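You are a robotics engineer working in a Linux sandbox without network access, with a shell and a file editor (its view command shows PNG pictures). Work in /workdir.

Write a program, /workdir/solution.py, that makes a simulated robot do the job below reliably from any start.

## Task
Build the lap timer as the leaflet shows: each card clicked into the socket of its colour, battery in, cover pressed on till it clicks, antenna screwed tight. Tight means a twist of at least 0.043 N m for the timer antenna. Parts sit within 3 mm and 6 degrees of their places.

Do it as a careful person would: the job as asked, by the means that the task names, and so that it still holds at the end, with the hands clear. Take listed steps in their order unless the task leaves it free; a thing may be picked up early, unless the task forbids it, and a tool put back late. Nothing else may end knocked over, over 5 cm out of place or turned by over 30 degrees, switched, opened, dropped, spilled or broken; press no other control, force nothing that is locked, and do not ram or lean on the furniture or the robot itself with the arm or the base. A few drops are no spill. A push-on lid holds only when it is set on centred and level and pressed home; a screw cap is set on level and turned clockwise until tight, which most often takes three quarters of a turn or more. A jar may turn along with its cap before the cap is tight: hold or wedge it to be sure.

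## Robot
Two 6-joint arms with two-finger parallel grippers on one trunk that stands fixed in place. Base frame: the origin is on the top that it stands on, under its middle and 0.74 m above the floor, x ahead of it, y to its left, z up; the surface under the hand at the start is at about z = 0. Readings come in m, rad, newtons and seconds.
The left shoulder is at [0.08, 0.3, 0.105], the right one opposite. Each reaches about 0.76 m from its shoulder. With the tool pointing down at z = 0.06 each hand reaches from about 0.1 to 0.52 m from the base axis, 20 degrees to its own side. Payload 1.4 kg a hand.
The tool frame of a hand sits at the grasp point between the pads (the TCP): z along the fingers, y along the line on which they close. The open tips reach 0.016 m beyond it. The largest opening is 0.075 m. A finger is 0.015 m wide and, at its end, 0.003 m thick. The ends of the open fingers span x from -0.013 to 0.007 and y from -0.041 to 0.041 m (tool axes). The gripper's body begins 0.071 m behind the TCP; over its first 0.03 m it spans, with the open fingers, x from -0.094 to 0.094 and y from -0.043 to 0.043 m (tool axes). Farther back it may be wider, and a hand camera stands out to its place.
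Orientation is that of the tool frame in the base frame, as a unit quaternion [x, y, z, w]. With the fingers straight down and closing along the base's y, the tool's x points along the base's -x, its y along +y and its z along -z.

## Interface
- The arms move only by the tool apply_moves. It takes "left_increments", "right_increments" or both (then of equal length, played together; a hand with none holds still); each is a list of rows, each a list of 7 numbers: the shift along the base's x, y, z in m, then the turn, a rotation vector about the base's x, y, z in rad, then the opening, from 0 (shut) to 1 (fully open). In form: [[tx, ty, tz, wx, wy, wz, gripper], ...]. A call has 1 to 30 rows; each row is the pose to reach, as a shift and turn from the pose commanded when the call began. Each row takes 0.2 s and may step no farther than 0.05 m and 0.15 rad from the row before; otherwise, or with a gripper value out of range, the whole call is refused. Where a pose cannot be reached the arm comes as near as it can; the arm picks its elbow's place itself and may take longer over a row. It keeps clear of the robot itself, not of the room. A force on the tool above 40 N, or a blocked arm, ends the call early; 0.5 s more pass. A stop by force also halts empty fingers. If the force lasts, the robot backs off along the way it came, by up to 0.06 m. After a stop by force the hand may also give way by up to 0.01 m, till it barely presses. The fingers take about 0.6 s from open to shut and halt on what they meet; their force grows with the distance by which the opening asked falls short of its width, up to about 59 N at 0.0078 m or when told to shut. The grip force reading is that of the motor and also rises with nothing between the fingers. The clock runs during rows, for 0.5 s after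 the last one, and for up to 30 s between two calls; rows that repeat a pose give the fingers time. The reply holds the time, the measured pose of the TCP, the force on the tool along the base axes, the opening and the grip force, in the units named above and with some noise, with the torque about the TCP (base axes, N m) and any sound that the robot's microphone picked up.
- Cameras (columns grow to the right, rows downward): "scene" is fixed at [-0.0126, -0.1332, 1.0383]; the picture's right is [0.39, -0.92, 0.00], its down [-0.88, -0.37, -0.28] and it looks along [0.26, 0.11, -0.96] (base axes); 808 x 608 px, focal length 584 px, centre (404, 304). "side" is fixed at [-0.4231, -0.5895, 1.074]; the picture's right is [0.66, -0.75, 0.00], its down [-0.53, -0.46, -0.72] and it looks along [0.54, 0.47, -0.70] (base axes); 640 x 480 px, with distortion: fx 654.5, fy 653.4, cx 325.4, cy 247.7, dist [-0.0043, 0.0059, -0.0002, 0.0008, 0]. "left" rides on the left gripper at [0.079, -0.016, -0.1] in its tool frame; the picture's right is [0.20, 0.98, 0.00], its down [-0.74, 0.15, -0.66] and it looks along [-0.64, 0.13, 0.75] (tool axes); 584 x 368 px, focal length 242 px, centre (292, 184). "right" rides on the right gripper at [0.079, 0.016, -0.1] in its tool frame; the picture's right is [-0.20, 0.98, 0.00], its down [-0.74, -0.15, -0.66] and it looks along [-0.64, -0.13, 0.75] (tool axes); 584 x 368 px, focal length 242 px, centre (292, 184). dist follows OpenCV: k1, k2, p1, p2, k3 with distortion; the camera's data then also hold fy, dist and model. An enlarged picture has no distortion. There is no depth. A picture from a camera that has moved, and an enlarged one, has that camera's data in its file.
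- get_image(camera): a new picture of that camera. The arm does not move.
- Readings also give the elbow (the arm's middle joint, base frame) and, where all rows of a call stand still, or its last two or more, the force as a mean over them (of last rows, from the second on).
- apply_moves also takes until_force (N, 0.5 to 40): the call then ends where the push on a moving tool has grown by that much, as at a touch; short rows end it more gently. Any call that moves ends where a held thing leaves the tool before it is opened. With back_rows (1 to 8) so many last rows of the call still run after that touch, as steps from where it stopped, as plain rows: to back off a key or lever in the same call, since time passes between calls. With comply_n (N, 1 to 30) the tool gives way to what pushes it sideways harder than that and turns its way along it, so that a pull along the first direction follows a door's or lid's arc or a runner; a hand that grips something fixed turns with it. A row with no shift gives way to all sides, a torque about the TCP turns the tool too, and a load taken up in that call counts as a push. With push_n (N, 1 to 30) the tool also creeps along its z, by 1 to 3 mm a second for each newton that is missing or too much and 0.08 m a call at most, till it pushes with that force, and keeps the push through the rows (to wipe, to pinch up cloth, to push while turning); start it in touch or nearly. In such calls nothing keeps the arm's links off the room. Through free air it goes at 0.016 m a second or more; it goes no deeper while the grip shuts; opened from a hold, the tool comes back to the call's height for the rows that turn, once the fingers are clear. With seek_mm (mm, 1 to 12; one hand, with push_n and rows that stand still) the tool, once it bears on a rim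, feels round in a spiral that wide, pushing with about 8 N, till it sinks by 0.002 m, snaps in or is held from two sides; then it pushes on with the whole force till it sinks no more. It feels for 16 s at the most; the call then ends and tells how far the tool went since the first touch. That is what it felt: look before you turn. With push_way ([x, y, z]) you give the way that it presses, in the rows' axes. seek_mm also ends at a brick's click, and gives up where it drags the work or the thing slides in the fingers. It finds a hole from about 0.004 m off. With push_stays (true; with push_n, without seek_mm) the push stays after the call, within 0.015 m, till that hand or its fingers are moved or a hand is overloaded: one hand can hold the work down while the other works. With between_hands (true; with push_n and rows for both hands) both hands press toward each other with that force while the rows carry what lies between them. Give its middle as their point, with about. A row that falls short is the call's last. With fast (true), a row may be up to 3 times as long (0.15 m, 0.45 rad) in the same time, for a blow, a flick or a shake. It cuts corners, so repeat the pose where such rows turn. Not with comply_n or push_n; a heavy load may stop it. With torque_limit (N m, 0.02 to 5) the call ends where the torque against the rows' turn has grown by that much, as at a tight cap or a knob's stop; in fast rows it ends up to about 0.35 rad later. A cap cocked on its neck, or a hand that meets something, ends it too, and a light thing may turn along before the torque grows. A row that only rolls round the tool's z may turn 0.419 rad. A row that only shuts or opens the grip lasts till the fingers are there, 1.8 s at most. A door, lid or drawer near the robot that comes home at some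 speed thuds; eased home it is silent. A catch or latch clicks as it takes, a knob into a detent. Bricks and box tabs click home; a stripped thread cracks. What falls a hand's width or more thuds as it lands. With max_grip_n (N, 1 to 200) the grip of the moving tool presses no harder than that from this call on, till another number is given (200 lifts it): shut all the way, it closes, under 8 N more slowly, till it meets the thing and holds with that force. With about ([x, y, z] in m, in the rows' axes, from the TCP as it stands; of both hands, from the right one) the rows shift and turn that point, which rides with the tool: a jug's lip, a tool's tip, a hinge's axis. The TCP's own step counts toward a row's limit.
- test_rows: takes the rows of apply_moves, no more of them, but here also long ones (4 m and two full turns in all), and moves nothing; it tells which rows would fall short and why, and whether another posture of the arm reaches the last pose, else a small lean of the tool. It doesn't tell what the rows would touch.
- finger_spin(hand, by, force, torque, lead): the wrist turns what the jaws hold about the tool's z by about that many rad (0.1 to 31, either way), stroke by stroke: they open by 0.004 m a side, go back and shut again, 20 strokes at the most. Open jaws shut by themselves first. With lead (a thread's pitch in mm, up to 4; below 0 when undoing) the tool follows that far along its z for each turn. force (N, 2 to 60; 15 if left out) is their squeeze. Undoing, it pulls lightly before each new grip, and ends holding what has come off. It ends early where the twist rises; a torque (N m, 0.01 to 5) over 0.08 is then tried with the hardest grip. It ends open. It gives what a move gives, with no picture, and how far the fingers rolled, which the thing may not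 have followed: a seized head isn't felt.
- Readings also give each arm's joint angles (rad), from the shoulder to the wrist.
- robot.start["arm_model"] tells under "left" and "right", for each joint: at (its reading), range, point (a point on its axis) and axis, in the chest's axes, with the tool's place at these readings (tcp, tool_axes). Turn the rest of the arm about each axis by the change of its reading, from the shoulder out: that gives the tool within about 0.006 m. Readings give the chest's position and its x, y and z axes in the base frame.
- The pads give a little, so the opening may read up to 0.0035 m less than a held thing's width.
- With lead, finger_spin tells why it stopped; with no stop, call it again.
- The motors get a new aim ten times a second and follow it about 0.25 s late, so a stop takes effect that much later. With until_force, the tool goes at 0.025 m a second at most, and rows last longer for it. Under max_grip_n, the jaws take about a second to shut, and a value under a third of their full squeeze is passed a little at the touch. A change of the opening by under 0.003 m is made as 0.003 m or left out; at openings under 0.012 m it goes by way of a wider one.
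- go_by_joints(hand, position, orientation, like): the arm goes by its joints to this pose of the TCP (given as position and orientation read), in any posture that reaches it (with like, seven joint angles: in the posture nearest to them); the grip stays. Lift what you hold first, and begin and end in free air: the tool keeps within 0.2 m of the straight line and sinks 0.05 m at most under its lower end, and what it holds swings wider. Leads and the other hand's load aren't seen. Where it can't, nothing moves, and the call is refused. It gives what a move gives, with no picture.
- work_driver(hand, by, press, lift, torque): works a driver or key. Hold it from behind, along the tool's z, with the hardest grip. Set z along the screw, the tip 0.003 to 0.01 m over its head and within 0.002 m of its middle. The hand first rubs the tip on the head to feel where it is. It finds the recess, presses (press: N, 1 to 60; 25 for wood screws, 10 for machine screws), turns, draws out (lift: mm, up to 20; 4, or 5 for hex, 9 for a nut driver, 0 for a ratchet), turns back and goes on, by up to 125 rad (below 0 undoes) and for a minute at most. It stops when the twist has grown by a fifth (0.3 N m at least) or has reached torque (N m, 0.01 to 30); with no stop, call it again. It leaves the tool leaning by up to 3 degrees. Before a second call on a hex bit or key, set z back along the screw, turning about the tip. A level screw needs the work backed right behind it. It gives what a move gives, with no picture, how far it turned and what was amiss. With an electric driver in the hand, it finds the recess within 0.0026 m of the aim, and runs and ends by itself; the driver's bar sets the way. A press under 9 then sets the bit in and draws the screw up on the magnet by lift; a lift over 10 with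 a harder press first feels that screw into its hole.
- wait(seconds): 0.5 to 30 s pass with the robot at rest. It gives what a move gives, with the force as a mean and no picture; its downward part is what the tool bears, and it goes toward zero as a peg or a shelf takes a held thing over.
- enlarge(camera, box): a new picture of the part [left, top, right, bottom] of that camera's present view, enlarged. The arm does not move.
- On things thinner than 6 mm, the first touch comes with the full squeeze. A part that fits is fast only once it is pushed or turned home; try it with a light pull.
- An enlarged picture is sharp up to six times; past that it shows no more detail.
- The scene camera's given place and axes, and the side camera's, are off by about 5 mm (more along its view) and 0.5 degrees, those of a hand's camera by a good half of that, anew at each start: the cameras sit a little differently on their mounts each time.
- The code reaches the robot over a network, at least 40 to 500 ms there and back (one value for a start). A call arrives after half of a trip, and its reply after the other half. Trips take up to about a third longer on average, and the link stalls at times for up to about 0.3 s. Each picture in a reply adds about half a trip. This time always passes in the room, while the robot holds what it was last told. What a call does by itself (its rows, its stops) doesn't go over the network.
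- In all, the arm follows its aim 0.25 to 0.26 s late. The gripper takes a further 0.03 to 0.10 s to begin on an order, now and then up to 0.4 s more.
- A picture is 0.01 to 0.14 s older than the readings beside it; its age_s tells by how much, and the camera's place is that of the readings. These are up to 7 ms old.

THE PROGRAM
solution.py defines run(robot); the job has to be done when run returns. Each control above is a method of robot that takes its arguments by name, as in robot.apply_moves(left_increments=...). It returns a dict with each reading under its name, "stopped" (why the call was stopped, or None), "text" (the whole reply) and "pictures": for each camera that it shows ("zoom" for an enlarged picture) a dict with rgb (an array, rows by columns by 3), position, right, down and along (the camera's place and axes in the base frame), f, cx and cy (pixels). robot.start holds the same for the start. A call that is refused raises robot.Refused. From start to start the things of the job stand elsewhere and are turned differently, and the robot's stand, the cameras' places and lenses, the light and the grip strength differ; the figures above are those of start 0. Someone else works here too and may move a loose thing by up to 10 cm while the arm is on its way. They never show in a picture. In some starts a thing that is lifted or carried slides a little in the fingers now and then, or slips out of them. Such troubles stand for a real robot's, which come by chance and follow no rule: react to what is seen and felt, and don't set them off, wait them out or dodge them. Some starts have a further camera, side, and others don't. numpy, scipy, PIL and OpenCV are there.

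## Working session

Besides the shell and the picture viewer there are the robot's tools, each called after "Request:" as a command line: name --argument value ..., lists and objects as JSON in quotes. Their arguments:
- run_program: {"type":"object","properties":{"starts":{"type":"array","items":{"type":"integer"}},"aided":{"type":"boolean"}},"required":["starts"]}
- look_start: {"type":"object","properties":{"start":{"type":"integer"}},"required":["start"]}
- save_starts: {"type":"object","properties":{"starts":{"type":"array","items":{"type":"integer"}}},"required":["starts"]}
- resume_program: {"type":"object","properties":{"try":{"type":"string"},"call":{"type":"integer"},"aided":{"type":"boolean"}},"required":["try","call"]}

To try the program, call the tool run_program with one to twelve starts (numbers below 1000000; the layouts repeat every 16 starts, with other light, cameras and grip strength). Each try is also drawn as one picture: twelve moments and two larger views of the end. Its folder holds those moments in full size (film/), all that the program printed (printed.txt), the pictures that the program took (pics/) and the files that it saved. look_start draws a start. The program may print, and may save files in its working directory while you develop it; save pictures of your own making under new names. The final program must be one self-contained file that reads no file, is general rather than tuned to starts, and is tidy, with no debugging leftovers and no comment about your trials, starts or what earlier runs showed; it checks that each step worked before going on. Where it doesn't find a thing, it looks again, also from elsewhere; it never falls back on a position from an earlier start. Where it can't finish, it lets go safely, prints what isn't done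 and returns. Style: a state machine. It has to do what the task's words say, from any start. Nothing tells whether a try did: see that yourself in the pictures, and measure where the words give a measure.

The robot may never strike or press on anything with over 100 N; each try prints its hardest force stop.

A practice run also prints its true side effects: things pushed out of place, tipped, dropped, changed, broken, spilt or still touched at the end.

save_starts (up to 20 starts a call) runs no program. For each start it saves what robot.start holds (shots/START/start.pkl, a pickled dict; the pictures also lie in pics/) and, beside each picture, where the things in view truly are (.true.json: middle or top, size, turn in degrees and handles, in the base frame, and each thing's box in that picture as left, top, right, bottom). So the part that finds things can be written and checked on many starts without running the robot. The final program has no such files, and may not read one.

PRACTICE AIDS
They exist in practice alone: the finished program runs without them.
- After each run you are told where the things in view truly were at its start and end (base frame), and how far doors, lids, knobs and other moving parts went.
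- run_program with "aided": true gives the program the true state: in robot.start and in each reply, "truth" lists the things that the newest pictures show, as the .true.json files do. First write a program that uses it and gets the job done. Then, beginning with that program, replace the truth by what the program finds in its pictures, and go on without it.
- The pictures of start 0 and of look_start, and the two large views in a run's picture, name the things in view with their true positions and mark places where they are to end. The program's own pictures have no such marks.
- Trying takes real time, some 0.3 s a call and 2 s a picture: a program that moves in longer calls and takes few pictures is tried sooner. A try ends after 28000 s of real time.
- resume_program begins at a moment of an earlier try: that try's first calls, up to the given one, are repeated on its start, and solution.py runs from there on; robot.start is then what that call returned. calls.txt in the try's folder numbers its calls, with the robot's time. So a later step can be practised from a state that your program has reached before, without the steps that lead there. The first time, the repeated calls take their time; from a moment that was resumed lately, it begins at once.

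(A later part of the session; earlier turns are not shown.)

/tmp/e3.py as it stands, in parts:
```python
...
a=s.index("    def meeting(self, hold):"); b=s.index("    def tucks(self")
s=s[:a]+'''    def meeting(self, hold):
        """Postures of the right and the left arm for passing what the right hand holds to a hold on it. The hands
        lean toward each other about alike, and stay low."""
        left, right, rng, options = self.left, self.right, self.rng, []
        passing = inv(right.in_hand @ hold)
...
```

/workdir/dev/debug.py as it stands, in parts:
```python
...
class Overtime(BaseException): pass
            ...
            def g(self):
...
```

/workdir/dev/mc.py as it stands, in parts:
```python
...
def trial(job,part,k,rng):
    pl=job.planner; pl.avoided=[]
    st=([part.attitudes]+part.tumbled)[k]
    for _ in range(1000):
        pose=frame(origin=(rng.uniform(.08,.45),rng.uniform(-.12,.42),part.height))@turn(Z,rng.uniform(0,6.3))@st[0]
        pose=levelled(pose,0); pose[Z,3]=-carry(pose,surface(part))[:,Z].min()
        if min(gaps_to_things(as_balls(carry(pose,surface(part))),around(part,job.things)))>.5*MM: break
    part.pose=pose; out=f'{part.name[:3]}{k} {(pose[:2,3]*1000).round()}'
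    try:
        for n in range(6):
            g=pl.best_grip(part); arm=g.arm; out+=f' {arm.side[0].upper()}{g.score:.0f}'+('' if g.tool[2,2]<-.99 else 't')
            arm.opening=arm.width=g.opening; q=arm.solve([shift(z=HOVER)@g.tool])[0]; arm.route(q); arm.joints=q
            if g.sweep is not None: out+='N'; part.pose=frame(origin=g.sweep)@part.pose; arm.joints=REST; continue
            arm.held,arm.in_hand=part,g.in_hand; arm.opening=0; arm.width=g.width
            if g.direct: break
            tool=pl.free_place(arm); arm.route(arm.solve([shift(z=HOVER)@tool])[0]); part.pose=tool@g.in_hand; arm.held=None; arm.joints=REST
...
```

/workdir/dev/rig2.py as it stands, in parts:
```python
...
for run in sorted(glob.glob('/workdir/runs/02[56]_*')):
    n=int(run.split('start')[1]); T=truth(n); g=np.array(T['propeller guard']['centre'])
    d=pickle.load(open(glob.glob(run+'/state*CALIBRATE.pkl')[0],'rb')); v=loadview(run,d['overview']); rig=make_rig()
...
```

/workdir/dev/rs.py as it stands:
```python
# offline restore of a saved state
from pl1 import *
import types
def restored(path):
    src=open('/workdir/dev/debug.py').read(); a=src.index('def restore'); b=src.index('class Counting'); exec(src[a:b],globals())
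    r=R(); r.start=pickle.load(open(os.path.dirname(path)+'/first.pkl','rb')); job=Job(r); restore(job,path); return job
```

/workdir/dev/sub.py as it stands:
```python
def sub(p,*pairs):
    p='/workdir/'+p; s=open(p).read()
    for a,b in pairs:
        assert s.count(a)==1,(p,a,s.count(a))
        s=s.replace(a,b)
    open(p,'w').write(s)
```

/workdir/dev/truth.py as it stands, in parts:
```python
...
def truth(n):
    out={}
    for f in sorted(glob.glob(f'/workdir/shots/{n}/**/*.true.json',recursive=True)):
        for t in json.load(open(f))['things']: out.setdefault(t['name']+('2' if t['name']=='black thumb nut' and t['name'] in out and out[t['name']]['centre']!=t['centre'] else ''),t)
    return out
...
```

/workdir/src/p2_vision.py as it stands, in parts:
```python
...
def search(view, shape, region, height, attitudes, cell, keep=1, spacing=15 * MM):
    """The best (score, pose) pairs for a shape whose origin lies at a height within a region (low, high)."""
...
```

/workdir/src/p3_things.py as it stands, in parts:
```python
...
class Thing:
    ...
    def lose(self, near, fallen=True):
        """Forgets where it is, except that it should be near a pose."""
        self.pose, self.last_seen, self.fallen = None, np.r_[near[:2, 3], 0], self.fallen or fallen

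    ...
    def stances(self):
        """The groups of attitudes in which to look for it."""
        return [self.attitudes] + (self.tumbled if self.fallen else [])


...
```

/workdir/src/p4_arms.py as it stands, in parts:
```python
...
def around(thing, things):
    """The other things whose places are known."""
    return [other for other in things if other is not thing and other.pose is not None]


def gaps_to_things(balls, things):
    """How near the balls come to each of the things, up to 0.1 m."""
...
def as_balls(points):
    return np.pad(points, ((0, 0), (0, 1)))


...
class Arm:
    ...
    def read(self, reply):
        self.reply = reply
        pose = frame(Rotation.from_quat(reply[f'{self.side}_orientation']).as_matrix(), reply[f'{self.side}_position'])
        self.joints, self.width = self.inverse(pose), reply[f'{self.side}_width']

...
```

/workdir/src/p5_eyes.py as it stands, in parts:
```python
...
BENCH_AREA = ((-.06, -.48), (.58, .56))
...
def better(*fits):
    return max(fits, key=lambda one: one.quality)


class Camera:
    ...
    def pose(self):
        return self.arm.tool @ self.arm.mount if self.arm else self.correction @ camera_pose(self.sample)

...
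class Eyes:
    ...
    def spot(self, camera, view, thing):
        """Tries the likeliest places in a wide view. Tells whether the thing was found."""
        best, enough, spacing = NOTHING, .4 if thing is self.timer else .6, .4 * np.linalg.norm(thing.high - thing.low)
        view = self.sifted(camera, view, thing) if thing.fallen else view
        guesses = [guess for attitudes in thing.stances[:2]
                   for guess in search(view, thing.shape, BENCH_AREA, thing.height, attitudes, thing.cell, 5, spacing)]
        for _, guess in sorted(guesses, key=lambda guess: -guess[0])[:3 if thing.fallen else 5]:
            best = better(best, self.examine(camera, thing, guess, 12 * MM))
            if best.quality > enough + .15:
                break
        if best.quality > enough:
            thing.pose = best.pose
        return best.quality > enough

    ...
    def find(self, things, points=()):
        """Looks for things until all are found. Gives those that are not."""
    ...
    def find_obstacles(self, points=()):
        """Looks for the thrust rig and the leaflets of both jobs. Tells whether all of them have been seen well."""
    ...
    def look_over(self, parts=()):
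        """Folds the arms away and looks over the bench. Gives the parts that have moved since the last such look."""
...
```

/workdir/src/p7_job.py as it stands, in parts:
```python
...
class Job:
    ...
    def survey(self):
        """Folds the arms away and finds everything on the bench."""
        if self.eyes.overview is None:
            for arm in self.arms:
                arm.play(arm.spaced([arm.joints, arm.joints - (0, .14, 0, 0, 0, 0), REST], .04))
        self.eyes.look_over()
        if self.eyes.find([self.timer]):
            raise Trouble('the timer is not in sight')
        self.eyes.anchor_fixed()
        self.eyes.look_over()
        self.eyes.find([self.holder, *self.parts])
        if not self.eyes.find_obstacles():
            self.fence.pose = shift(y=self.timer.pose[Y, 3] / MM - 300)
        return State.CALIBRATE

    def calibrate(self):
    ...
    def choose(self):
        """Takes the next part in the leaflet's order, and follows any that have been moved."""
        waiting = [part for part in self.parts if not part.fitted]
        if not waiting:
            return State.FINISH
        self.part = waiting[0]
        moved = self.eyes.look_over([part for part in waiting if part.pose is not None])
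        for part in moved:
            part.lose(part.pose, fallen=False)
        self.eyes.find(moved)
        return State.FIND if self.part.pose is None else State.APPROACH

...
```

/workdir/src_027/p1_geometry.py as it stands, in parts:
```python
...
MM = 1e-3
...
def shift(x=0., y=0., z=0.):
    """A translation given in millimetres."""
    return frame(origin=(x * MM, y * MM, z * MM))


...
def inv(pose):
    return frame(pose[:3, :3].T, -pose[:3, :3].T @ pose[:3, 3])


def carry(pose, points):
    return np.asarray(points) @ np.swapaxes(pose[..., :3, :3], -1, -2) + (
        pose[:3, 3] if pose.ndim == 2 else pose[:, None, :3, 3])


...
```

View /workdir/pics/a.png

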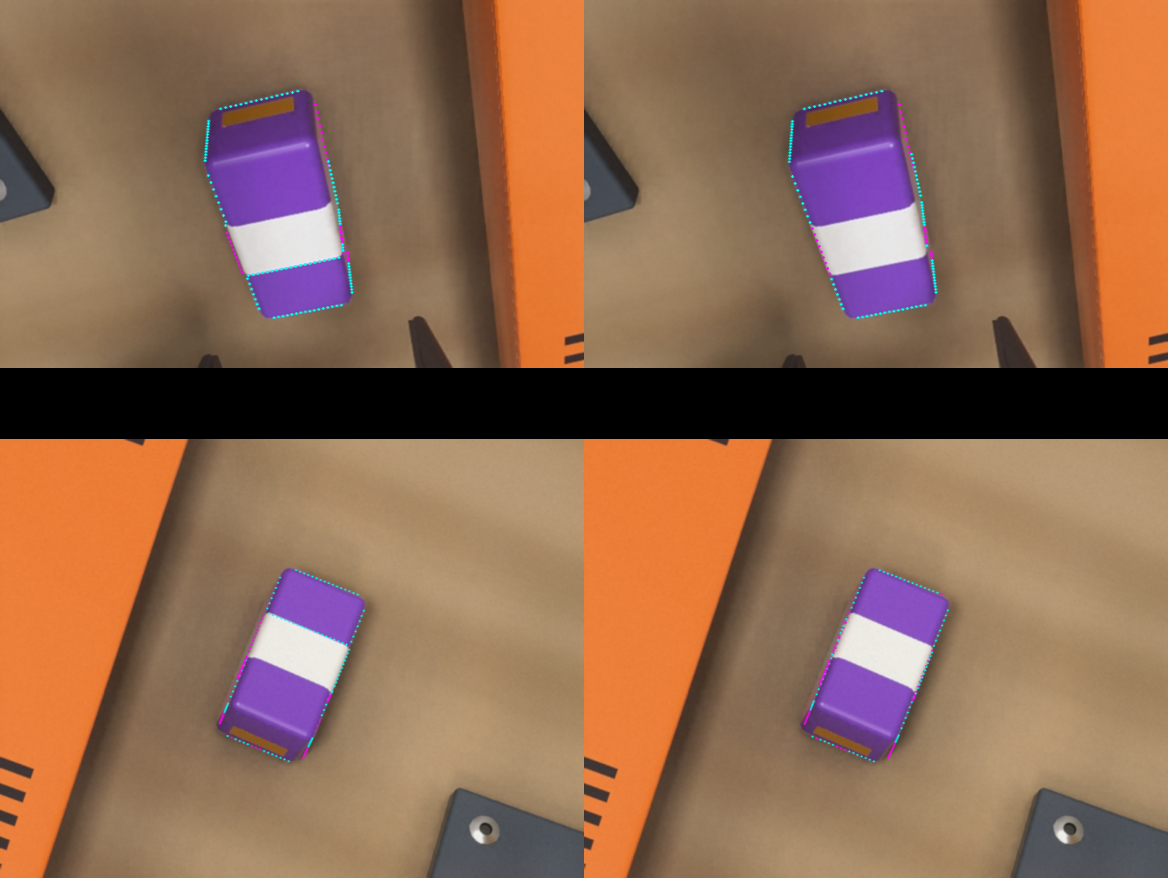

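```bash
cd /workdir; python3 - <<'E'
exec(open('dev/sub.py').read())
sub('src/p5_eyes.py',("key=lambda one: one.quality)","key=lambda one: one.quality * one.support ** .25)"))
E
./build.sh; grep -n "antenna" runs/027_start35/log.txt | cut -c1-150 | head -30; echo; grep -n "antenna q" runs/027_start3/log.txt | cut -c1-150 | head -30; echo; grep -n "antenna q" runs/027_start19/log.txt | cut -c1-150 | head; grep -v "fit#" runs/027_start35/log.txt | cut -c1-200 | sed -n 1,70p
```

```text
2032 solution.py
19:      fit#16 [20] antenna q 0.24 n 31 moved [ 1.   2.1 -2.6 -2.6 -0.6  2. ] at [ 273.1 -332.3   42.4] 4.9s
20:      fit#17 [21] antenna q 0.27 n 35 moved [ 1.9 -0.2 -0.   0.8  2.8 -1.4] at [ 200.3 -279.1   45. ] 5.7s
21:      fit#18 [22] antenna q 0.19 n 24 moved [ 0.5 -1.   1.2 -0.2  0.4 -0.2] at [ 288.4 -230.4   46.2] 4.0s
22:      fit#19 [23] antenna q 0.08 n 11 moved [-1.6 -0.4 -0.6 -0.5  1.4 -0.3] at [ 323.8 -272.6   44.4] 3.8s
23:      fit#20 [24] antenna q 0.19 n 24 moved [-1.1  1.3 -1.5 -2.1 -4.9 -0.9] at [ 216.8 -226.6   43.5] 3.9s
25:      fit#22 [27] antenna q 0.19 n 24 moved [ 0.4 -1.   1.1 -0.   0.7 -0.3] at [ 288.2 -230.4   46.1] 4.4s
26:      fit#23 [28] antenna q 0.27 n 34 moved [ 1.4 10.1 -9.1 -3.6 -2.2  0.5] at [ 324.5 -262.1   35.9] 3.7s
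27:      fit#24 [29] antenna q 0.21 n 26 moved [-1.3  1.1 -1.4 -2.5 -4.6 -0.8] at [ 216.6 -226.8   43.6] 3.5s
28:      fit#25 [30] antenna q 0.38 n 37 moved [11.7  0.6  1.8  2.1  2.8  0.5] at [ 208.6 -273.1   46.8] 1.4s
29:      fit#26 [31] antenna q 0.12 n 15 moved [-0.7 -3.   3.4 -0.3 -1.9  0.6] at [ 287.2 -272.2   48.4] 2.8s
30:  rig 0.45 things [('stand', [0, 0, 0, 0]), ('fence', None), ('thrust rig', [266, -232, 100, 0]), ('timer', [242, 296, 2, -91]), ('holder', [371, 3

15:      fit#12 [16] antenna q 0.24 n 31 moved [-1.2  1.1 -1.9 -3.5 -0.3 -1.7] at [ 271.5 -340.1   43.1] 7.1s
16:      fit#13 [17] antenna q 0.33 n 43 moved [-1.  -0.6  1.8  1.4 -2.5 -0. ] at [ 345.  -287.7   46.8] 6.2s
17:      fit#14 [18] antenna q 0.13 n 17 moved [ 0.9 -0.3  0.  -4.4  4.2  0.4] at [ 288.7 -279.2   45. ] 7.5s
18:      fit#15 [19] antenna q 0.12 n 15 moved [ 0.   0.9 -1.7 -4.1  4.4  0.2] at [ 215.  -281.    43.3] 4.1s
19:      fit#16 [20] antenna q 0.17 n 22 moved [ 0.2 -1.2  3.2  2.5  0.1 -1.1] at [ 258.  -278.6   48.2] 6.3s
20:      fit#17 [22] antenna q 0.23 n 29 moved [-1.1  1.2 -1.2 -1.7 -0.6 -0.9] at [ 271.6 -339.3   43.8] 6.6s
21:      fit#18 [23] antenna q 0.18 n 23 moved [-2.6 -0.2  1.7 -0.4 -1.8 -0.6] at [ 318.2 -282.1   46.7] 5.4s
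22:      fit#19 [24] antenna q 0.29 n 19 moved [-5.7  0.1 -0.4 -1.4 -2.1  0.6] at [392.8 256.2  44.6] 6.7s
23:      fit#20 [25] antenna q 0.17 n 22 moved [ 0.2 -1.3  2.9  2.5  0.1 -0.6] at [ 258.  -278.7   47.9] 5.4s
24:      fit#21 [26] antenna q 0.05 n 4 moved [-0.1  0.4 -0.7  0.5  0.9 -0.1] at [ 194.2 -282.3   44.3] 4.0s

17:      fit#14 [18] antenna q 0.85 n 111 moved [-0.1 -2.2  0.8  1.5  0.1  0.5] at [365.7 400.3  45.8] 0.3s
NO SIDE
SURVEY  call=0 t=0 real=1
  rig 0.45 things [('stand', [0, 0, 0, 0]), ('fence', None), ('thrust rig', [266, -232, 100, 0]), ('timer', [242, 296, 2, -91]), ('holder', [371, 305, 0, 90]), ('red card', [350, 148, 6, 87]), ('yello
CALIBRATE  call=40 t=61 real=223
  offsets [(array([ 0.5,  0.2, -0.4, -0.7, -0.7,  3.6]), array([-6.2,  9.5, -4.8,  0.1, -0.8,  0.1])), (array([-0.2,  0.9,  0.6, -1.2,  0.9, -0.6]), array([-9.6,  6.1,  2.4, -0.4, -0.7, -0.2]))] timer
CHOOSE  call=72 t=131 real=321
APPROACH red card call=84 t=152 real=365
    grip plan left score 5.9 direct False open 0.044 tilt 0 [0.35  0.153 0.018] None
    grip plan left score 5.9 direct False open 0.044 tilt 0 [0.35  0.153 0.018] None
GRASP red card call=89 t=162 real=375
    grip left 0 -> 0.0293 28.5
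LAY_DOWN red card call=95 t=170 real=385
    grip left 0.044 -> 0.0442 0.1
APPROACH red card call=104 t=183 real=402
    grip plan right score 9.9 direct True open 0.044 tilt 0 [ 0.346 -0.021  0.017] None
    grip plan right score 9.9 direct True open 0.044 tilt 0 [ 0.346 -0.021  0.018] None
GRASP red card call=109 t=192 real=413
    grip right 0 -> 0.0293 29.6
HAND_OVER red card call=118 t=203 real=426
    grip left 0 -> 0.0099 50.6
    grip right 0.046 -> 0.0462 0.1
ALIGN red card call=131 t=226 real=468
PRESS red card call=146 t=253 real=514
   down [-5.   0.7 -0.2 -0.   0.   0.3] [1.5, 0.9, 5.5]
    note left 257.0 ['heard: snap'] None
   pushed 0 {} [ 1.1  0.1 -0.3 -0.1  0.   0.3] [3.0, -0.6, 20.1]
   eased [ 0.2 -0.3 -0.1 -0.1  0.1  0.2] [0.3, -0.3, -0.1]
    grip left 0.019 -> 0.019 0.0
   opened [ 0.2 -0.2  0.  -0.   0.1  0.3] [-0.1, -0.4, 0.7]
CHECK red card call=152 t=263 real=529
   check 0.5930232558139535 [ 0.4  0.1 -0.  -0.4 -0.3 -0.1]
CHOOSE red card call=154 t=263 real=535
APPROACH yellow card call=159 t=274 real=552
    grip plan left score 5.9 direct False open 0.044 tilt 0 [0.254 0.466 0.018] None
    grip plan left score 5.9 direct False open 0.044 tilt 0 [0.254 0.466 0.017] None
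GRASP yellow card call=163 t=281 real=561
    grip left 0 -> 0.0293 28.2
LAY_DOWN yellow card call=168 t=289 real=569
    note left 292.0 ['stopped in row 4 (left hand): the held thing left the tool; the commanded pose is now the measured one'] stopped in row 4 (left hand): the held thing left the tool; the commanded
  !! Trouble('the yellow card slipped from the left hand')
RECOVER yellow card call=169 t=292 real=573
    grip left 0.024300000000000002 -> 0.0246 0.1
FIND yellow card call=170 t=293 real=574
APPROACH yellow card call=174 t=297 real=584
    grip plan left score 5.9 direct False open 0.044 tilt 0 [0.308 0.45  0.018] None
    grip plan left score 5.9 direct False open 0.044 tilt 0 [0.308 0.45  0.018] None
GRASP yellow card call=178 t=303 real=591
    grip left 0 -> 0.0293 28.7
LAY_DOWN yellow card call=184 t=312 real=601
    grip left 0.044 -> 0.0442 0.2
APPROACH yellow card call=189 t=323 real=617
    grip plan right score 9.9 direct True open 0.044 tilt 0 [0.153 0.118 0.018] None
    grip plan right score 9.9 direct True open 0.044 tilt 0 [0.153 0.118 0.018] None
GRASP yellow card call=194 t=334 real=637
    grip right 0 -> 0.0293 29.9
HAND_OVER yellow card call=203 t=346 real=650
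    grip left 0 -> 0.0099 49.7
    grip right 0.046 -> 0.0462 0.1
ALIGN yellow card call=218 t=375 real=694
PRESS yellow card call=229 t=396 real=730
   down [-4.9 -0.1 -0.   0.  -0.1 -0. ] [0.4, -0.9, 5.8]
    note left 400.8 ['heard: snap'] None
   pushed 0 {} [ 1.  -0.  -0.2  0.  -0.1 -0. ] [1.8, -2.1, 20.9]
   eased [ 0.3 -0.4  0.3  0.  -0.1 -0. ] [0.0, -0.3, 0.1]
    grip left 0.019 -> 0.019 0.0
   opened [ 0.3 -0.4  0.3  0.  -0.1 -0. ] [0.8, -0.4, -0.6]
CHECK yellow card call=235 t=406 real=742
   check 0.5917602996254682 [ 0.4 -0.4 -0.1 -0.1 -0.4 -0.1]
CHOOSE yellow card call=237 t=406 real=750
APPROACH green card call=240 t=418 real=759
```

```bash
cd /workdir; python3 - <<'E'
import cv2,numpy as np,glob
fs=[f'runs/027_start35/v{k:03d}.png' for k in (4,5,6,7,25,26)]
ims=[cv2.imread(f) for f in fs]; print([i.shape for i in ims])
big=[i for i in ims]
cv2.imwrite('pics/a.png',np.vstack([np.hstack([cv2.resize(i,(606,456)) for i in big[:3]]),np.hstack([cv2.resize(i,(606,456)) for i in big[3:]])]))
E
sed -n 2,19p runs/027_start35/log.txt | cut -c1-120; cat src/p2*.py | sed -n 170,287p
```

```text
[(608, 808, 3), (608, 808, 3), (608, 808, 3), (608, 808, 3), (608, 808, 3), (608, 808, 3)]
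SURVEY  call=0 t=0 real=1
      fit#0 [4] timer q 0.24 n 230 moved [ 1.2  0.1  0.6 -0.1 -0.1 -0.5] at [242.4 296.2   2.6] 0.9s
      fit#1 [4] timer q 0.66 n 645 moved [-1.3 -0.1  1.5 -0.1 -0.4 -0.5] at [242.4 296.3   3.5] 2.0s
      fit#2 [5] timer q 0.24 n 229 moved [-0.  -0.1  0.6  0.  -0.1 -0.5] at [242.5 296.2   2.6] 1.4s
      fit#3 [5] timer q 0.72 n 695 moved [-0.   0.   1.6 -0.1 -0.4 -0.5] at [242.4 296.3   3.6] 1.4s
      fit#4 [8] holder q 0.85 n 85 moved [-1.8  0.1 -8.4  0.1 -0.   0.3] at [372.4 305.7  -8.4] 0.2s
      fit#5 [9] red card q 0.94 n 147 moved [  0.3  -1.6 -10.7  -1.1   0.2  -3.2] at [351.6 147.3  -5.2] 0.2s
      fit#6 [10] yellow card q 0.09 n 14 moved [-1.9  0.6 -1.2  0.9  0.3 -3.2] at [ 212.7 -318.     4.3] 3.2s
      fit#7 [11] yellow card q 0.17 n 27 moved [ 7.4  0.  -1.9  0.8 -3.6  2.3] at [ 325.8 -239.9    3.6] 7.2s
      fit#8 [12] yellow card q 0.11 n 17 moved [-0.8  0.5 -1.3 -0.  -0.1  0.1] at [ 331.8 -326.1    4.2] 6.9s
      fit#9 [13] yellow card q 0.08 n 12 moved [-1.1 -0.1 -1.3  0.8 -0.2 -2.1] at [ 325.2 -332.3    4.2] 7.3s
      fit#10 [14] yellow card q 0.04 n 6 moved [ 1.3 -1.6  1.6  0.8 -0.1 -0.1] at [ 357.3 -283.6    7.1] 6.1s
      fit#11 [15] green card q 0.83 n 130 moved [  0.7  -1.6   0.8 -15.4  -0.7   1.9] at [341.6 224.7   6.3] 6.1s
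      fit#12 [16] blue card q 0.99 n 155 moved [-1.5 -0.3 -9.1 -0.2  3.1  5.4] at [ 35.5 177.1  -3.6] 0.3s
      fit#13 [17] white card q 1.00 n 172 moved [ 0.5  1.7 -6.2  0.3  0.2  5.8] at [378.3 493.2  -0.7] 0.3s
      fit#14 [18] battery q 0.86 n 136 moved [-0.5 -0.3 -3.8  0.3  5.7  4.9] at [137.6 -34.3   7.2] 0.2s
      fit#15 [19] cover q 0.90 n 301 moved [-0.2  0.1 -4.3 -0.4 -0.3 -1.4] at [318.2  79.9  14.2] 0.6s
      fit#16 [20] antenna q 0.24 n 31 moved [ 1.   2.1 -2.6 -2.6 -0.6  2. ] at [ 273.1 -332.3   42.4] 4.9s
    far = int(np.clip(reach * scale, 3, 60))
    steps = np.arange(-far - 3, far + 4)
    lines = pixels[:, None] + normal[:, None] * steps[:, None]
    rgb = np.mean([view.colours(lines + k * tangent[:, None]) for k in (-1.5, 0, 1.5)], 0)
    contrast = np.linalg.norm(rgb[:, 3:-1] - rgb[:, 1:-3], axis=-1)
    before, after = (rgb[:, :-6] + rgb[:, 1:-5]) / 2, (rgb[:, 6:] + rgb[:, 5:-1]) / 2
    here = contrast[:, 1:-1]
    clear = np.minimum(here / (12 + .12 * before.mean(-1)), 1) * view.shows(lines[:, 3:-3])
    clear *= (here >= contrast[:, :-2]) & (here > contrast[:, 2:])
    for paint in set(inner):
        k = inner == paint
        if paint == 'dark':
            clear[k] *= ramp(before[k].sum(-1) / (after[k].sum(-1) + 1), .9, .7)
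        else:
            clear[k] *= likeness(before[k], paint) * (1 - .85 * likeness(after[k], paint))
    for paint in set(outer) - {''}:
        k = outer == paint
        clear[k] *= .4 + .6 * likeness(after[k], paint)
    i, j = np.arange(len(points)), np.argmax(clear * np.exp(-.5 * (steps[3:-3] / far) ** 2) * (1 + here / 200), 1)
    a, b, c = (contrast[i, j + k] for k in range(3))
    off = steps[3:-3][j] + np.clip(.5 * (a - c) / np.minimum(a - 2 * b + c, -1e-6), -.5, .5)

    pull = np.c_[normal, -np.sum(normal * seen[:, :2], 1) / seen[:, Z]] * view.focal[0] / seen[:, 2:] @ placed[:3, :3]
    return np.c_[pull, np.cross(points, pull)], off, clear[i, j], np.full(len(off), scale)


def converge(views, shape, guess, pose, freedom, reach, others):
    """Moves a shape from a pose until its outline matches the views, looking less far in each round."""
    for far in np.r_[np.geomspace(reach, .8, 7), .8]:
        found = [measure_edges(view, shape, pose, far * MM, others) for view in views]
        if not any(found):
            return Fit(guess, 0., 0)
        slope, off, clear, scale = (np.concatenate(a) for a in zip(*filter(None, found)))
        drift, step = untwist(inv(guess) @ pose), np.zeros(6)
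        for width in np.geomspace(max(.7 * far, .2), .2, 6):
            noise = np.maximum(.7, width * MM * scale)
            weight = clear / (1 + ((off - slope @ step) / noise) ** 2) ** 2 / (2 * noise) ** 2
            step = np.linalg.solve(slope.T @ (slope * weight[:, None]) + np.diag(freedom ** -2),
                                   slope.T @ (weight * off) - drift / freedom ** 2)
        pose = pose @ twist(step)
    good = (clear > .15) & (np.abs(off - slope @ step) < np.maximum(1.2, .35 * MM * scale))
    return Fit(pose, good.mean(), int(good.sum()))


def fit(views, shape, guess, doubt, reach=6, others=(), enough=.85):
    """The pose in which a shape matches the views. The doubt about the guess is along and about its own
    axes (mm, degrees), and others may hide the shape. A poor match is tried again from around the guess."""
    freedom = np.array(doubt) * np.repeat([MM, DEG], 3)
    best = converge(views, shape, guess, guess, freedom, reach, others)
    for factor, axis in itertools.product((1, -1, 2, -2), np.nonzero(np.array(doubt) >= 3)[0]):
        if best.quality > enough:
            break
        trial = converge(views, shape, guess, guess @ twist(factor * freedom * np.eye(6)[axis]), freedom, reach, others)
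        if trial.quality > best.quality + .06 and trial.support > best.support:
            best = trial
    return best


def grid(half, cell):
    xs, ys = np.meshgrid(*(np.arange(-round(h / cell), round(h / cell) + 1) * cell for h in half))
    return np.stack([xs, ys, 0 * xs], -1)


def match_tile(view, shape, centre, half, attitudes, cell):
    """Slides the shape over a level patch. Gives for each place its best score, attitude and position."""
    eye = view.pose[:3, 3] - centre

    def shadow(points):
        return (eye + (points - eye) * eye[Z] / np.maximum(eye[Z] - points[:, Z:], 20 * MM))[:, :2]

    rim = max(round(6 * MM / cell), 3)
    extent = np.max([np.abs(shadow(carry(attitude, shape.corners))).max(0) for attitude in attitudes], 0)
    columns, rows = (np.minimum(extent, .4) / cell).astype(int) + rim + 2
    area = grid(half + cell * np.array([columns, rows]), cell) + centre
    seen = carry(inv(view.pose), area)
    rgb, shown = view.colours(view.pixel(seen)), view.shows(view.pixel(seen)) & (seen[..., Z] > 20 * MM)
    paints = list(dict.fromkeys(shape.paints[:-1]))
    maps = [(likeness(rgb, paint) * shown).astype(np.float32) for paint in paints + ['wood']]
    if maps[0].sum() < 10:
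        return None

    def share(evidence, mask):
        return cv2.matchTemplate(evidence, (mask / max(mask.sum(), 1)).astype(np.float32), cv2.TM_CCORR)

    scores = []
    for attitude in attitudes:
        stencil = np.zeros((2 * rows + 1, 2 * columns + 1), np.uint8)
        for solid in sorted(shape.solids, key=lambda solid: attitude[Z, :3] @ solid.corners.mean(0)):
            hull = cv2.convexHull((16 * (shadow(carry(attitude, solid.corners)) / cell + (columns, rows))).astype(np.int32))
            cv2.fillConvexPoly(stencil, hull, 1 + paints.index(solid.paint), shift=4)
        outside = cv2.dilate(stencil, np.ones((2 * rim + 1,) * 2)).astype(bool) & ~cv2.dilate(stencil, None).astype(bool)
        score = share(maps[0], stencil == 1) * (1 - share(maps[0], outside)) * (.2 + .8 * share(maps[-1], outside))
        others = [k for k in range(1, len(paints)) if np.any(stencil == k + 1)]
        if others:
            score *= .3 + .7 * np.mean([share(maps[k], stencil == k + 1) for k in others], 0)
        scores.append(score)
    return np.max(scores, 0).ravel(), np.argmax(scores, 0).ravel(), area[rows:-rows, columns:-columns].reshape(-1, 3)


def search(view, shape, region, height, attitudes, cell, keep=1, spacing=15 * MM):
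    """The best (score, pose) pairs for a shape whose origin lies at a height within a region (low, high)."""
    low, high = np.array(region, float)
    depth = max(np.abs(carry(attitude, shape.corners)[:, Z]).max() for attitude in attitudes)
    counts = np.ceil((high - low) / max(3 * cell * (view.pose[Z, 3] - height) / depth, .1)).astype(int)
    half = (high - low) / counts / 2
    centres = [np.r_[low + half * (2 * np.array(k) + 1), height] for k in np.ndindex(*counts)]
    tiles = list(filter(None, (match_tile(view, shape, centre, half, attitudes, cell) for centre in centres)))
    if not tiles:
        return []
    scores, chosen, places = (np.concatenate(a) for a in zip(*tiles))
    found = []
    while len(found) < keep and scores.max() > .04:
        best = scores.argmax()
        found.append((scores[best], frame(origin=places[best]) @ attitudes[chosen[best]]))
        scores[np.linalg.norm(places - places[best], axis=1) < spacing] = 0
    return found
```

View /workdir/pics/a.png

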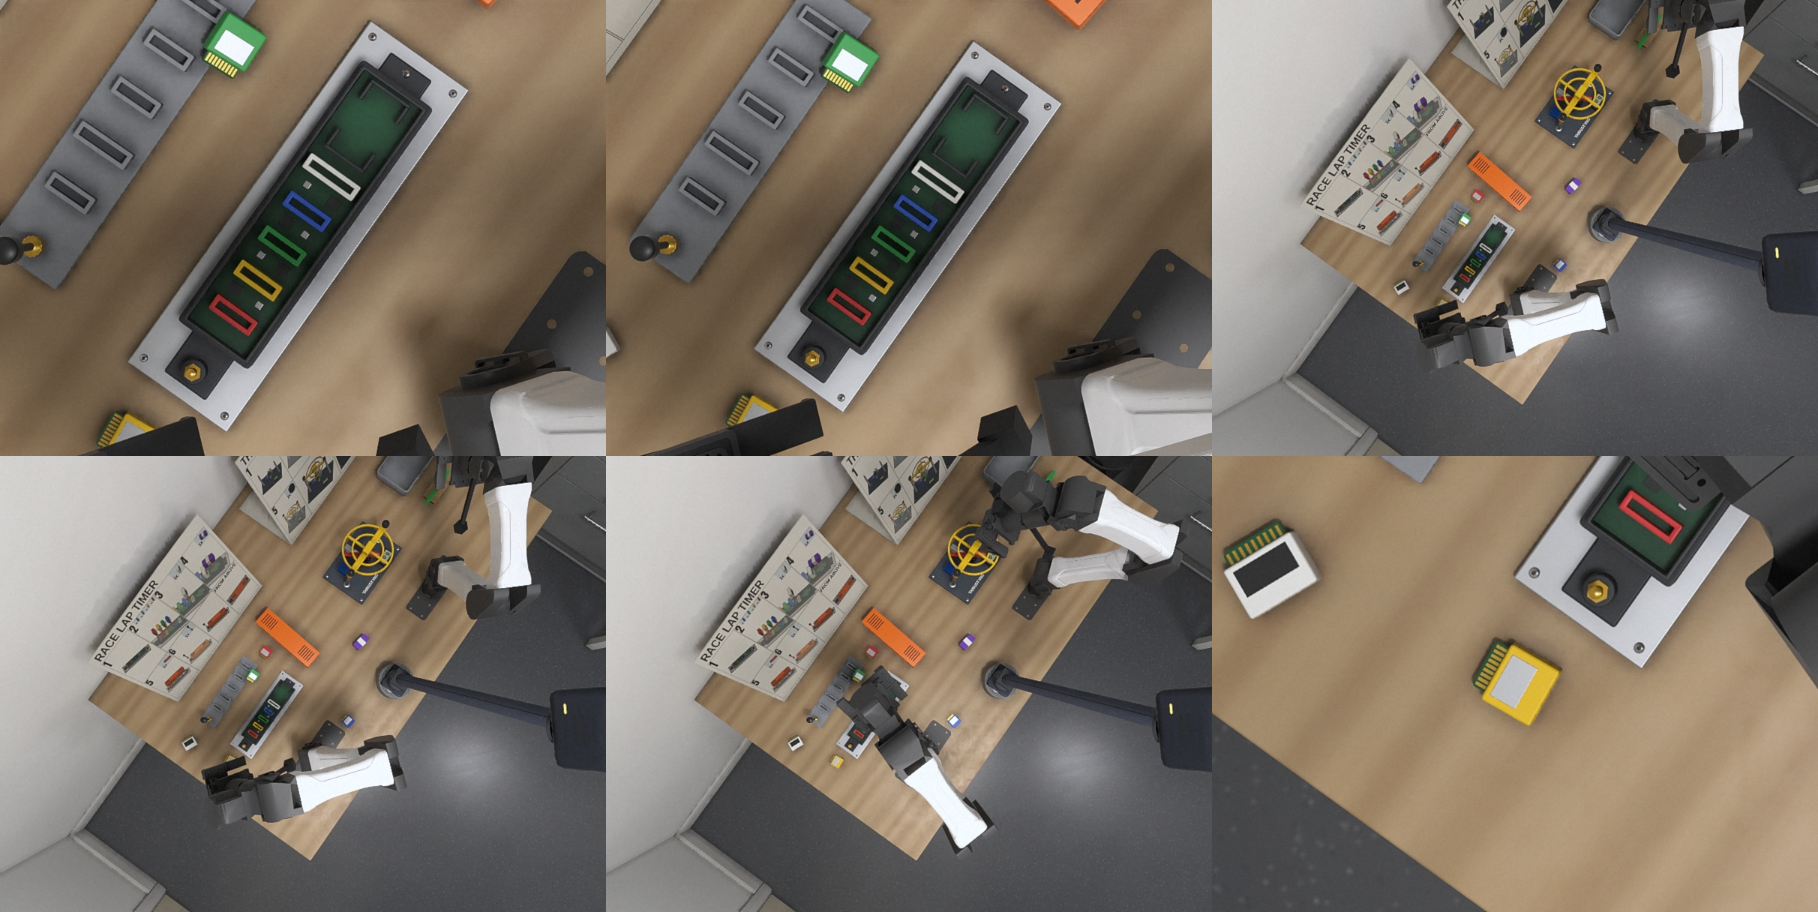

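```bash
cd /workdir/dev; cat > rank.py <<'E'
from rs import *
import glob
for f in sorted(glob.glob('/workdir/runs/02[67]_start*/state*CALIBRATE.pkl')):
    n=int(f.split('start')[1].split('/')[0])
    try: job=restored(f)
    except Exception as e: print(f,e); continue
    tr={}
    for k in range(n%16,56,16): tr={**truth(k),**tr}
    view=job.eyes.overview; out=''
    for part in job.parts:
        if part.name not in ('antenna','yellow card','white card','green card'): continue
        w=[x for name,x in tr.items() if part.name.split()[0] in name and 'broken' not in name and 'leaflet' not in name and 'thumb' not in name and 'propeller' not in name]
        if not w: continue
        G=search(view,part.shape,BENCH_AREA,part.height,part.attitudes,part.cell,20,.4*np.linalg.norm(part.high-part.low))
        hit=[np.linalg.norm(g[:2,3]-w[0]['centre'][:2])<.02 for s,g in G]
        rig=job.eyes.rig; ok=[rig.pose is None or gaps_to_things(as_balls(g[None,:3,3]),[rig])[0]>0 for s,g in G]
        h2=[h for h,o in zip(hit,ok) if o]
        out+=f' {part.name[:3]} '+(f'{hit.index(True)}->{h2.index(True) if True in h2 else None} ({G[hit.index(True)][0]:.2f})' if True in hit else 'none')
        if part.name=='antenna' and job.holder.pose is not None: out+=str((carry(inv(job.holder.pose),w[0]['centre'])*1000).round())
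    print(n,n%16,out,flush=True)
E
OMP_NUM_THREADS=1 timeout 550 python3 rank.py
```

```text
19 3  yel 0->0 (0.41) gre 0->0 (0.33) whi 0->0 (0.47) ant 0->0 (0.31)[92. -6. 45.]
32 0  yel 0->0 (0.35) gre 0->0 (0.34) whi 0->0 (0.28) ant 6->2 (0.13)[92. -3. 45.]
33 1  yel 0->0 (0.47) gre 0->0 (0.53) whi 0->0 (0.24) ant 1->0 (0.21)[90.  4. 45.]
34 2  yel 0->0 (0.26) gre 0->0 (0.51) whi 0->0 (0.45) ant 8->2 (0.15)[88. 11. 45.]
36 4  yel 0->0 (0.45) gre 0->0 (0.58) whi 0->0 (0.47) ant 1->0 (0.19)[98.  9. 45.]
37 5  yel 0->0 (0.45) gre 0->0 (0.58) whi 0->0 (0.36) ant 2->1 (0.17)[106.  -4.  45.]
38 6  yel 0->0 (0.46) gre 0->0 (0.51) whi 0->0 (0.34) ant 2->0 (0.22)[ 91. -12.  45.]
39 7  yel 0->0 (0.47) gre 0->0 (0.41) whi 0->0 (0.49) ant 0->0 (0.27)[101. -13.  45.]
41 9  yel 0->0 (0.45) gre 0->0 (0.45) whi 8->8 (0.16) ant 3->1 (0.21)[96.  6. 45.]
43 11  yel 0->0 (0.45) gre 0->0 (0.51) whi 0->0 (0.40) ant 2->0 (0.20)[97.  1. 45.]
45 13  yel 0->0 (0.41) gre 0->0 (0.44) whi 0->0 (0.40) ant 3->0 (0.16)[100.  -5.  45.]
47 15  yel 0->0 (0.47) gre 0->0 (0.65) whi 0->0 (0.33) ant 1->1 (0.21)[90. -1. 45.]
18 2  yel 0->0 (0.25) gre 0->0 (0.30) whi 0->0 (0.37) ant 3->0 (0.15)[102.  -0.  45.]
19 3  yel 0->0 (0.41) gre 0->0 (0.33) whi 0->0 (0.47) ant 0->0 (0.31)[92. -6. 45.]
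24 8  yel 0->0 (0.41) gre 0->0 (0.48) whi 0->0 (0.39) ant 4->0 (0.17)[93.  5. 45.]
25 9  yel 0->0 (0.45) gre 0->0 (0.47) whi 3->3 (0.19) ant 2->0 (0.26)[112.   0.  45.]
27 11  yel 0->0 (0.42) gre 0->0 (0.48) whi 0->0 (0.36) ant 1->0 (0.24)[ 96. -15.  45.]
3 3  yel 0->0 (0.35) gre 0->0 (0.24) whi 0->0 (0.42) ant 9->2 (0.18)[95.  1. 45.]
30 14  yel 0->0 (0.29) gre 0->0 (0.46) whi none ant none[ 97. -15.  45.]
35 3  yel none gre 0->0 (0.22) whi 0->0 (0.37) ant 7->1 (0.15)[92. -2. 45.]
39 7  yel 0->0 (0.47) gre 0->0 (0.41) whi 0->0 (0.49) ant 0->0 (0.27)[101. -13.  45.]
40 8  yel 0->0 (0.45) gre 0->0 (0.54) whi none ant none[ 81. -11.  45.]
47 15  yel 0->0 (0.46) gre 0->0 (0.65) whi 0->0 (0.33) ant 1->1 (0.21)[90. -1. 45.]
49 1  yel 0->0 (0.48) gre 0->0 (0.51) whi 0->0 (0.23) ant 0->0 (0.27)[98. -6. 45.]
```

```bash
cd /workdir; python3 - <<'E'
exec(open('dev/sub.py').read())
sub('src/p5_eyes.py',('''        guesses = [guess for attitudes in thing.stances[:2]
                   for guess in search(view, thing.shape, BENCH_AREA, thing.height, attitudes, thing.cell, 5, spacing)]
''','''        guesses = [(score, guess) for attitudes in thing.stances[:2]
                   for score, guess in search(view, thing.shape, BENCH_AREA, thing.height, attitudes, thing.cell, 15, spacing)
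                   if min(gaps_to_things(as_balls(guess[None, :3, 3]), around(thing, [self.rig])), default=1) > 0]
'''))
sub('src/p7_job.py',('''        self.eyes.find([self.holder, *self.parts])
        if not self.eyes.find_obstacles():
            self.fence.pose = shift(y=self.timer.pose[Y, 3] / MM - 300)
''','''        if not self.eyes.find_obstacles():
            self.fence.pose = shift(y=self.timer.pose[Y, 3] / MM - 300)
        self.eyes.find([self.holder, *self.parts])
'''),
('''        moved = self.eyes.look_over([part for part in waiting if part.pose is not None])
        for part in moved:
            part.lose(part.pose, fallen=False)
        self.eyes.find(moved)
''','''        for part in self.eyes.look_over(around(None, waiting)):
            part.lose(part.pose, fallen=False)
        self.eyes.find([part for part in waiting if part.pose is None])
'''))
E
./build.sh; grep -n -B3 -A3 "did not go home" runs/027_start18/log.txt | cut -c1-170 | head -60; grep -n "ALIGN red" -A12 runs/027_start18/log.txt | cut -c1-150 | head -70;  grep -n -B12 -A3 "missed the blue" runs/027_start27/log.txt | cut -c1-170
```

```text
2032 solution.py
79-    note left 269.6 ['the left tool went since the first touch: [0.0024, 0.0014, 0.0138]'] None
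80-   pushed 7 {'seek_mm': 3} [-20.2   0.3   0.8  -1.5   0.2  -6.2] [-0.5, 0.2, 7.5]
81-   eased [-21.5   0.1   0.5  -1.7   0.2  -6.3] [0.5, 0.4, 0.3]
82:  !! Trouble('the red card did not go home')
83-RECOVER red card call=141 t=272 real=535
84-ALIGN red card call=142 t=274 real=537
85-      fit#50 [61] red card q 0.71 n 37 moved [ 0.7  1.1 -0.9  0.4 -0.1  0. ] at [196.3 303.2  85.1] 2.2s
--
93-    note left 307.5 ['the left tool went since the first touch: [-0.001, 0.0021, 0.0131]'] None
94-   pushed 7 {'seek_mm': 3} [-18.2  -3.4   0.3  -2.1   0.4  -6.6] [-3.1, 0.1, 8.9]
95-   eased [-19.3  -1.6   0.1  -2.7   0.5  -6.5] [0.0, -0.1, 0.3]
96:  !! Trouble('the red card did not go home')
97-RECOVER red card call=157 t=310 real=608
98-ALIGN red card call=158 t=312 real=611
99-      fit#54 [64] red card q 0.80 n 40 moved [ 0.7  0.6 -0.4  0.2  0.6  0.3] at [195.  303.4  83.2] 0.6s
70:ALIGN red card call=120 t=219 real=438
71-      fit#46 [58] red card q 0.78 n 39 moved [-0.6 -0.2  0.1  0.  -0.2  0.2] at [197.2 300.3  84.8] 0.4s
72-      fit#47 [59] timer q 0.68 n 229 moved [-0.6 -0.5 -0.3 -0.1  0.2 -0. ] at [194.2 236.9   1.7] 0.3s
73-      fit#48 [60] timer q 0.67 n 194 moved [-2.1  0.2 -1.5 -0.1  0.4  0. ] at [194.9 238.4   0.5] 0.3s
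74-      fit#49 [59, 60] red card q 0.55 n 82 moved [-1.  -1.2  1.  -0.4  0.   0.1] at [192.9 301.9  50.5] 1.8s
75-PRESS red card call=135 t=246 real=482
76-   down [-7.8 -0.6  1.2 -0.2 -0.1 -0.2] [-0.9, -0.6, 9.4]
77-   pushed 0 {} [-5.4  0.4  0.9 -0.6  0.2  0.4] [-1.5, -1.8, 20.4]
78-   pushed 7 {} [-2.1 -2.   1.3 -0.9  0.5 -0.3] [-1.6, -2.5, 26.5]
79-    note left 269.6 ['the left tool went since the first touch: [0.0024, 0.0014, 0.0138]'] None
80-   pushed 7 {'seek_mm': 3} [-20.2   0.3   0.8  -1.5   0.2  -6.2] [-0.5, 0.2, 7.5]
81-   eased [-21.5   0.1   0.5  -1.7   0.2  -6.3] [0.5, 0.4, 0.3]
82-  !! Trouble('the red card did not go home')
--
84:ALIGN red card call=142 t=274 real=537
85-      fit#50 [61] red card q 0.71 n 37 moved [ 0.7  1.1 -0.9  0.4 -0.1  0. ] at [196.3 303.2  85.1] 2.2s
86-      fit#51 [62] timer q 0.68 n 228 moved [-0.5  0.1  0.1 -0.   0.1  0. ] at [194.8 236.8   2.1] 0.3s
87-      fit#52 [63] timer q 0.65 n 184 moved [-0.4  0.8 -0.8 -0.   0.2  0. ] at [195.5 236.6   1.2] 0.3s
88-      fit#53 [62, 63] red card q 0.63 n 93 moved [-0.5 -0.5  0.4 -0.3 -0.9 -0.5] at [193.7 303.5  49. ] 1.7s
89-PRESS red card call=151 t=284 real=560
90-   down [-6.2 -1.   1.5  0.  -0.2 -0.4] [-0.5, 0.4, 6.1]
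91-   pushed 0 {} [-4.1  0.1  0.8 -0.6  0.1  0. ] [-0.5, -2.2, 20.7]
92-   pushed 7 {} [-1.1 -2.2  0.9 -1.   0.3 -0.6] [-0.5, -2.5, 26.2]
93-    note left 307.5 ['the left tool went since the first touch: [-0.001, 0.0021, 0.0131]'] None
94-   pushed 7 {'seek_mm': 3} [-18.2  -3.4   0.3  -2.1   0.4  -6.6] [-3.1, 0.1, 8.9]
95-   eased [-19.3  -1.6   0.1  -2.7   0.5  -6.5] [0.0, -0.1, 0.3]
96-  !! Trouble('the red card did not go home')
--
98:ALIGN red card call=158 t=312 real=611
99-      fit#54 [64] red card q 0.80 n 40 moved [ 0.7  0.6 -0.4  0.2  0.6  0.3] at [195.  303.4  83.2] 0.6s
100-      fit#55 [65] timer q 0.67 n 228 moved [ 1.  -0.2 -0.2 -0.   0.  -0.2] at [194.5 235.3   1.8] 1.1s
101-      fit#56 [66] timer q 0.66 n 188 moved [0.  0.5 0.3 0.  0.1 0. ] at [195.3 236.2   2.3] 0.4s
102-      fit#57 [65, 66] red card q 0.68 n 99 moved [-0.7 -0.6  0.3 -0.3 -0.7 -0.4] at [194.9 304.1  52.2] 2.5s
103-      fit#58 [67] timer q 0.64 n 215 moved [-0.2 -0.1  0.   0.   0.1 -0.1] at [194.6 236.4   2. ] 0.5s
104-      fit#59 [68] timer q 0.62 n 154 moved [ 0.1 -0.   0.1  0.  -0.  -0. ] at [194.7 236.2   2.1] 0.5s
105-      fit#60 [67, 68] red card q 0.62 n 90 moved [-0.  -0.1  0.2  0.1 -0.6  0.1] at [194.4 302.4  46.7] 1.5s
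106-PRESS red card call=168 t=323 real=637
107-   down [-5.  -0.7  0.4 -0.2 -0.2 -0.1] [1.4, -0.9, 7.0]
108-   pushed 0 {} [-2.7  0.5  0.5 -0.4 -0.   0.4] [1.2, -3.8, 20.3]
109-    note left 330.2 ['heard: snap'] None
110-   pushed 7 {} [ 2.8 -1.9  0.  -0.3 -0.2 -0.8] [7.5, -1.3, 26.2]
153-CHECK green card call=272 t=494 real=812
154-      fit#76 [93] timer q 0.68 n 237 moved [-0.4 -0.7  0.5 -0.1  0.  -0. ] at [180.6 142.    2.5] 0.7s
155-      fit#77 [94] timer q 0.64 n 232 moved [ 0.   0.4  0.3 -0.   0.  -0. ] at [181.6 141.6   2.3] 0.7s
156-      fit#78 [93, 94] green card q 0.47 n 113 moved [ 0.5 -0.  -0.1 -0.1 -0.3  0.3] at [181.2 156.5  35.6] 8.0s
157-   check 0.4708333333333333 [ 0.5 -0.  -0.1 -0.1 -0.3  0.3]
158-CHOOSE green card call=274 t=494 real=823
159-APPROACH blue card call=277 t=505 real=832
160-    grip plan left score 5.9 direct False open 0.044 tilt 0 [0.245 0.277 0.018] None
161-      fit#79 [96] blue card q 0.97 n 151 moved [ 0.7  0.1 -1.  -0.2  0.4 -3.8] at [244.6 272.6   4.5] 0.1s
162-    grip plan left score 5.9 direct False open 0.044 tilt 0 [0.245 0.277 0.017] None
163-GRASP blue card call=281 t=509 real=837
164-    grip left 0 -> 0.0 42.6
165:  !! Trouble('the left hand missed the blue card')
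166-RECOVER blue card call=284 t=516 real=842
167-    grip left 0.016 -> 0.0159 0.1
168-FIND blue card call=286 t=519 real=844
```

```bash
cd /workdir; grep -h -B3 "pushed 7 {'seek" runs/02[0-9]_*/log.txt | grep -v "^--" | cut -c1-130 | head -50; sed -n 168,176p runs/027_start27/log.txt | cut -c1-150; echo; grep -h "pushed 0 {}" runs/02[5-7]_*/log.txt | wc -l;  grep -h "pushed 7 {}" runs/02[5-7]_*/log.txt | wc -l
```

```text
   pushed 0 {} [-4.4  0.  -0.  -0.3  0.3  0.1] [0.0, -1.2, 20.1]
   pushed 7 {} [-0.8 -2.1  0.1 -0.2  0.6 -0.5] [-1.2, -2.5, 26.6]
    note left 195.0 ['the left tool went since the first touch: [-0.0007, -0.0002, 0.0129]'] None
   pushed 7 {'seek_mm': 3} [-17.9  -3.4   0.3  -0.2   0.9  -6.4] [-1.6, -0.6, 8.7]
   pushed 0 {} [-5.7  0.9 -2.8 -0.   1.1 -0.2] [4.2, -0.7, 19.4]
   pushed 7 {} [-4.5 -0.6 -3.2 -0.   1.1 -1. ] [6.4, 0.0, 27.3]
    note left 229.2 ['the left tool went since the first touch: [-0.0006, -0.0003, 0.0003]'] None
   pushed 7 {'seek_mm': 3} [-7.   0.  -2.8  0.8  0.9 -2.8] [4.1, -1.5, 9.8]
   pushed 0 {} [-5.4  0.4  0.9 -0.6  0.2  0.4] [-1.5, -1.8, 20.4]
   pushed 7 {} [-2.1 -2.   1.3 -0.9  0.5 -0.3] [-1.6, -2.5, 26.5]
    note left 269.6 ['the left tool went since the first touch: [0.0024, 0.0014, 0.0138]'] None
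   pushed 7 {'seek_mm': 3} [-20.2   0.3   0.8  -1.5   0.2  -6.2] [-0.5, 0.2, 7.5]
   pushed 0 {} [-4.1  0.1  0.8 -0.6  0.1  0. ] [-0.5, -2.2, 20.7]
   pushed 7 {} [-1.1 -2.2  0.9 -1.   0.3 -0.6] [-0.5, -2.5, 26.2]
    note left 307.5 ['the left tool went since the first touch: [-0.001, 0.0021, 0.0131]'] None
   pushed 7 {'seek_mm': 3} [-18.2  -3.4   0.3  -2.1   0.4  -6.6] [-3.1, 0.1, 8.9]
FIND blue card call=286 t=519 real=844
      fit#80 [98] blue card q 0.94 n 146 moved [ 1.6 -0.5 -3.   0.7  1.2 -3.4] at [313.9 286.4   2.5] 0.1s
APPROACH blue card call=289 t=521 real=854
    grip plan left score 5.9 direct False open 0.044 tilt 0 [0.314 0.29  0.017] None
      fit#81 [99] blue card q 0.98 n 153 moved [-0.4  0.5 -0.8 -0.3  0.3 -3.4] at [314.1 285.8   4.7] 0.1s
    grip plan left score 5.9 direct False open 0.044 tilt 0 [0.314 0.29  0.018] None
GRASP blue card call=293 t=526 real=861
    grip left 0 -> 0.0293 26.9
      fit#82 [100] blue card q 0.97 n 117 moved [ 2.   0.2 -0.2 -0.3  0.3  0.2] at [313.8 286.4  44.1] 0.0s

233
10
```

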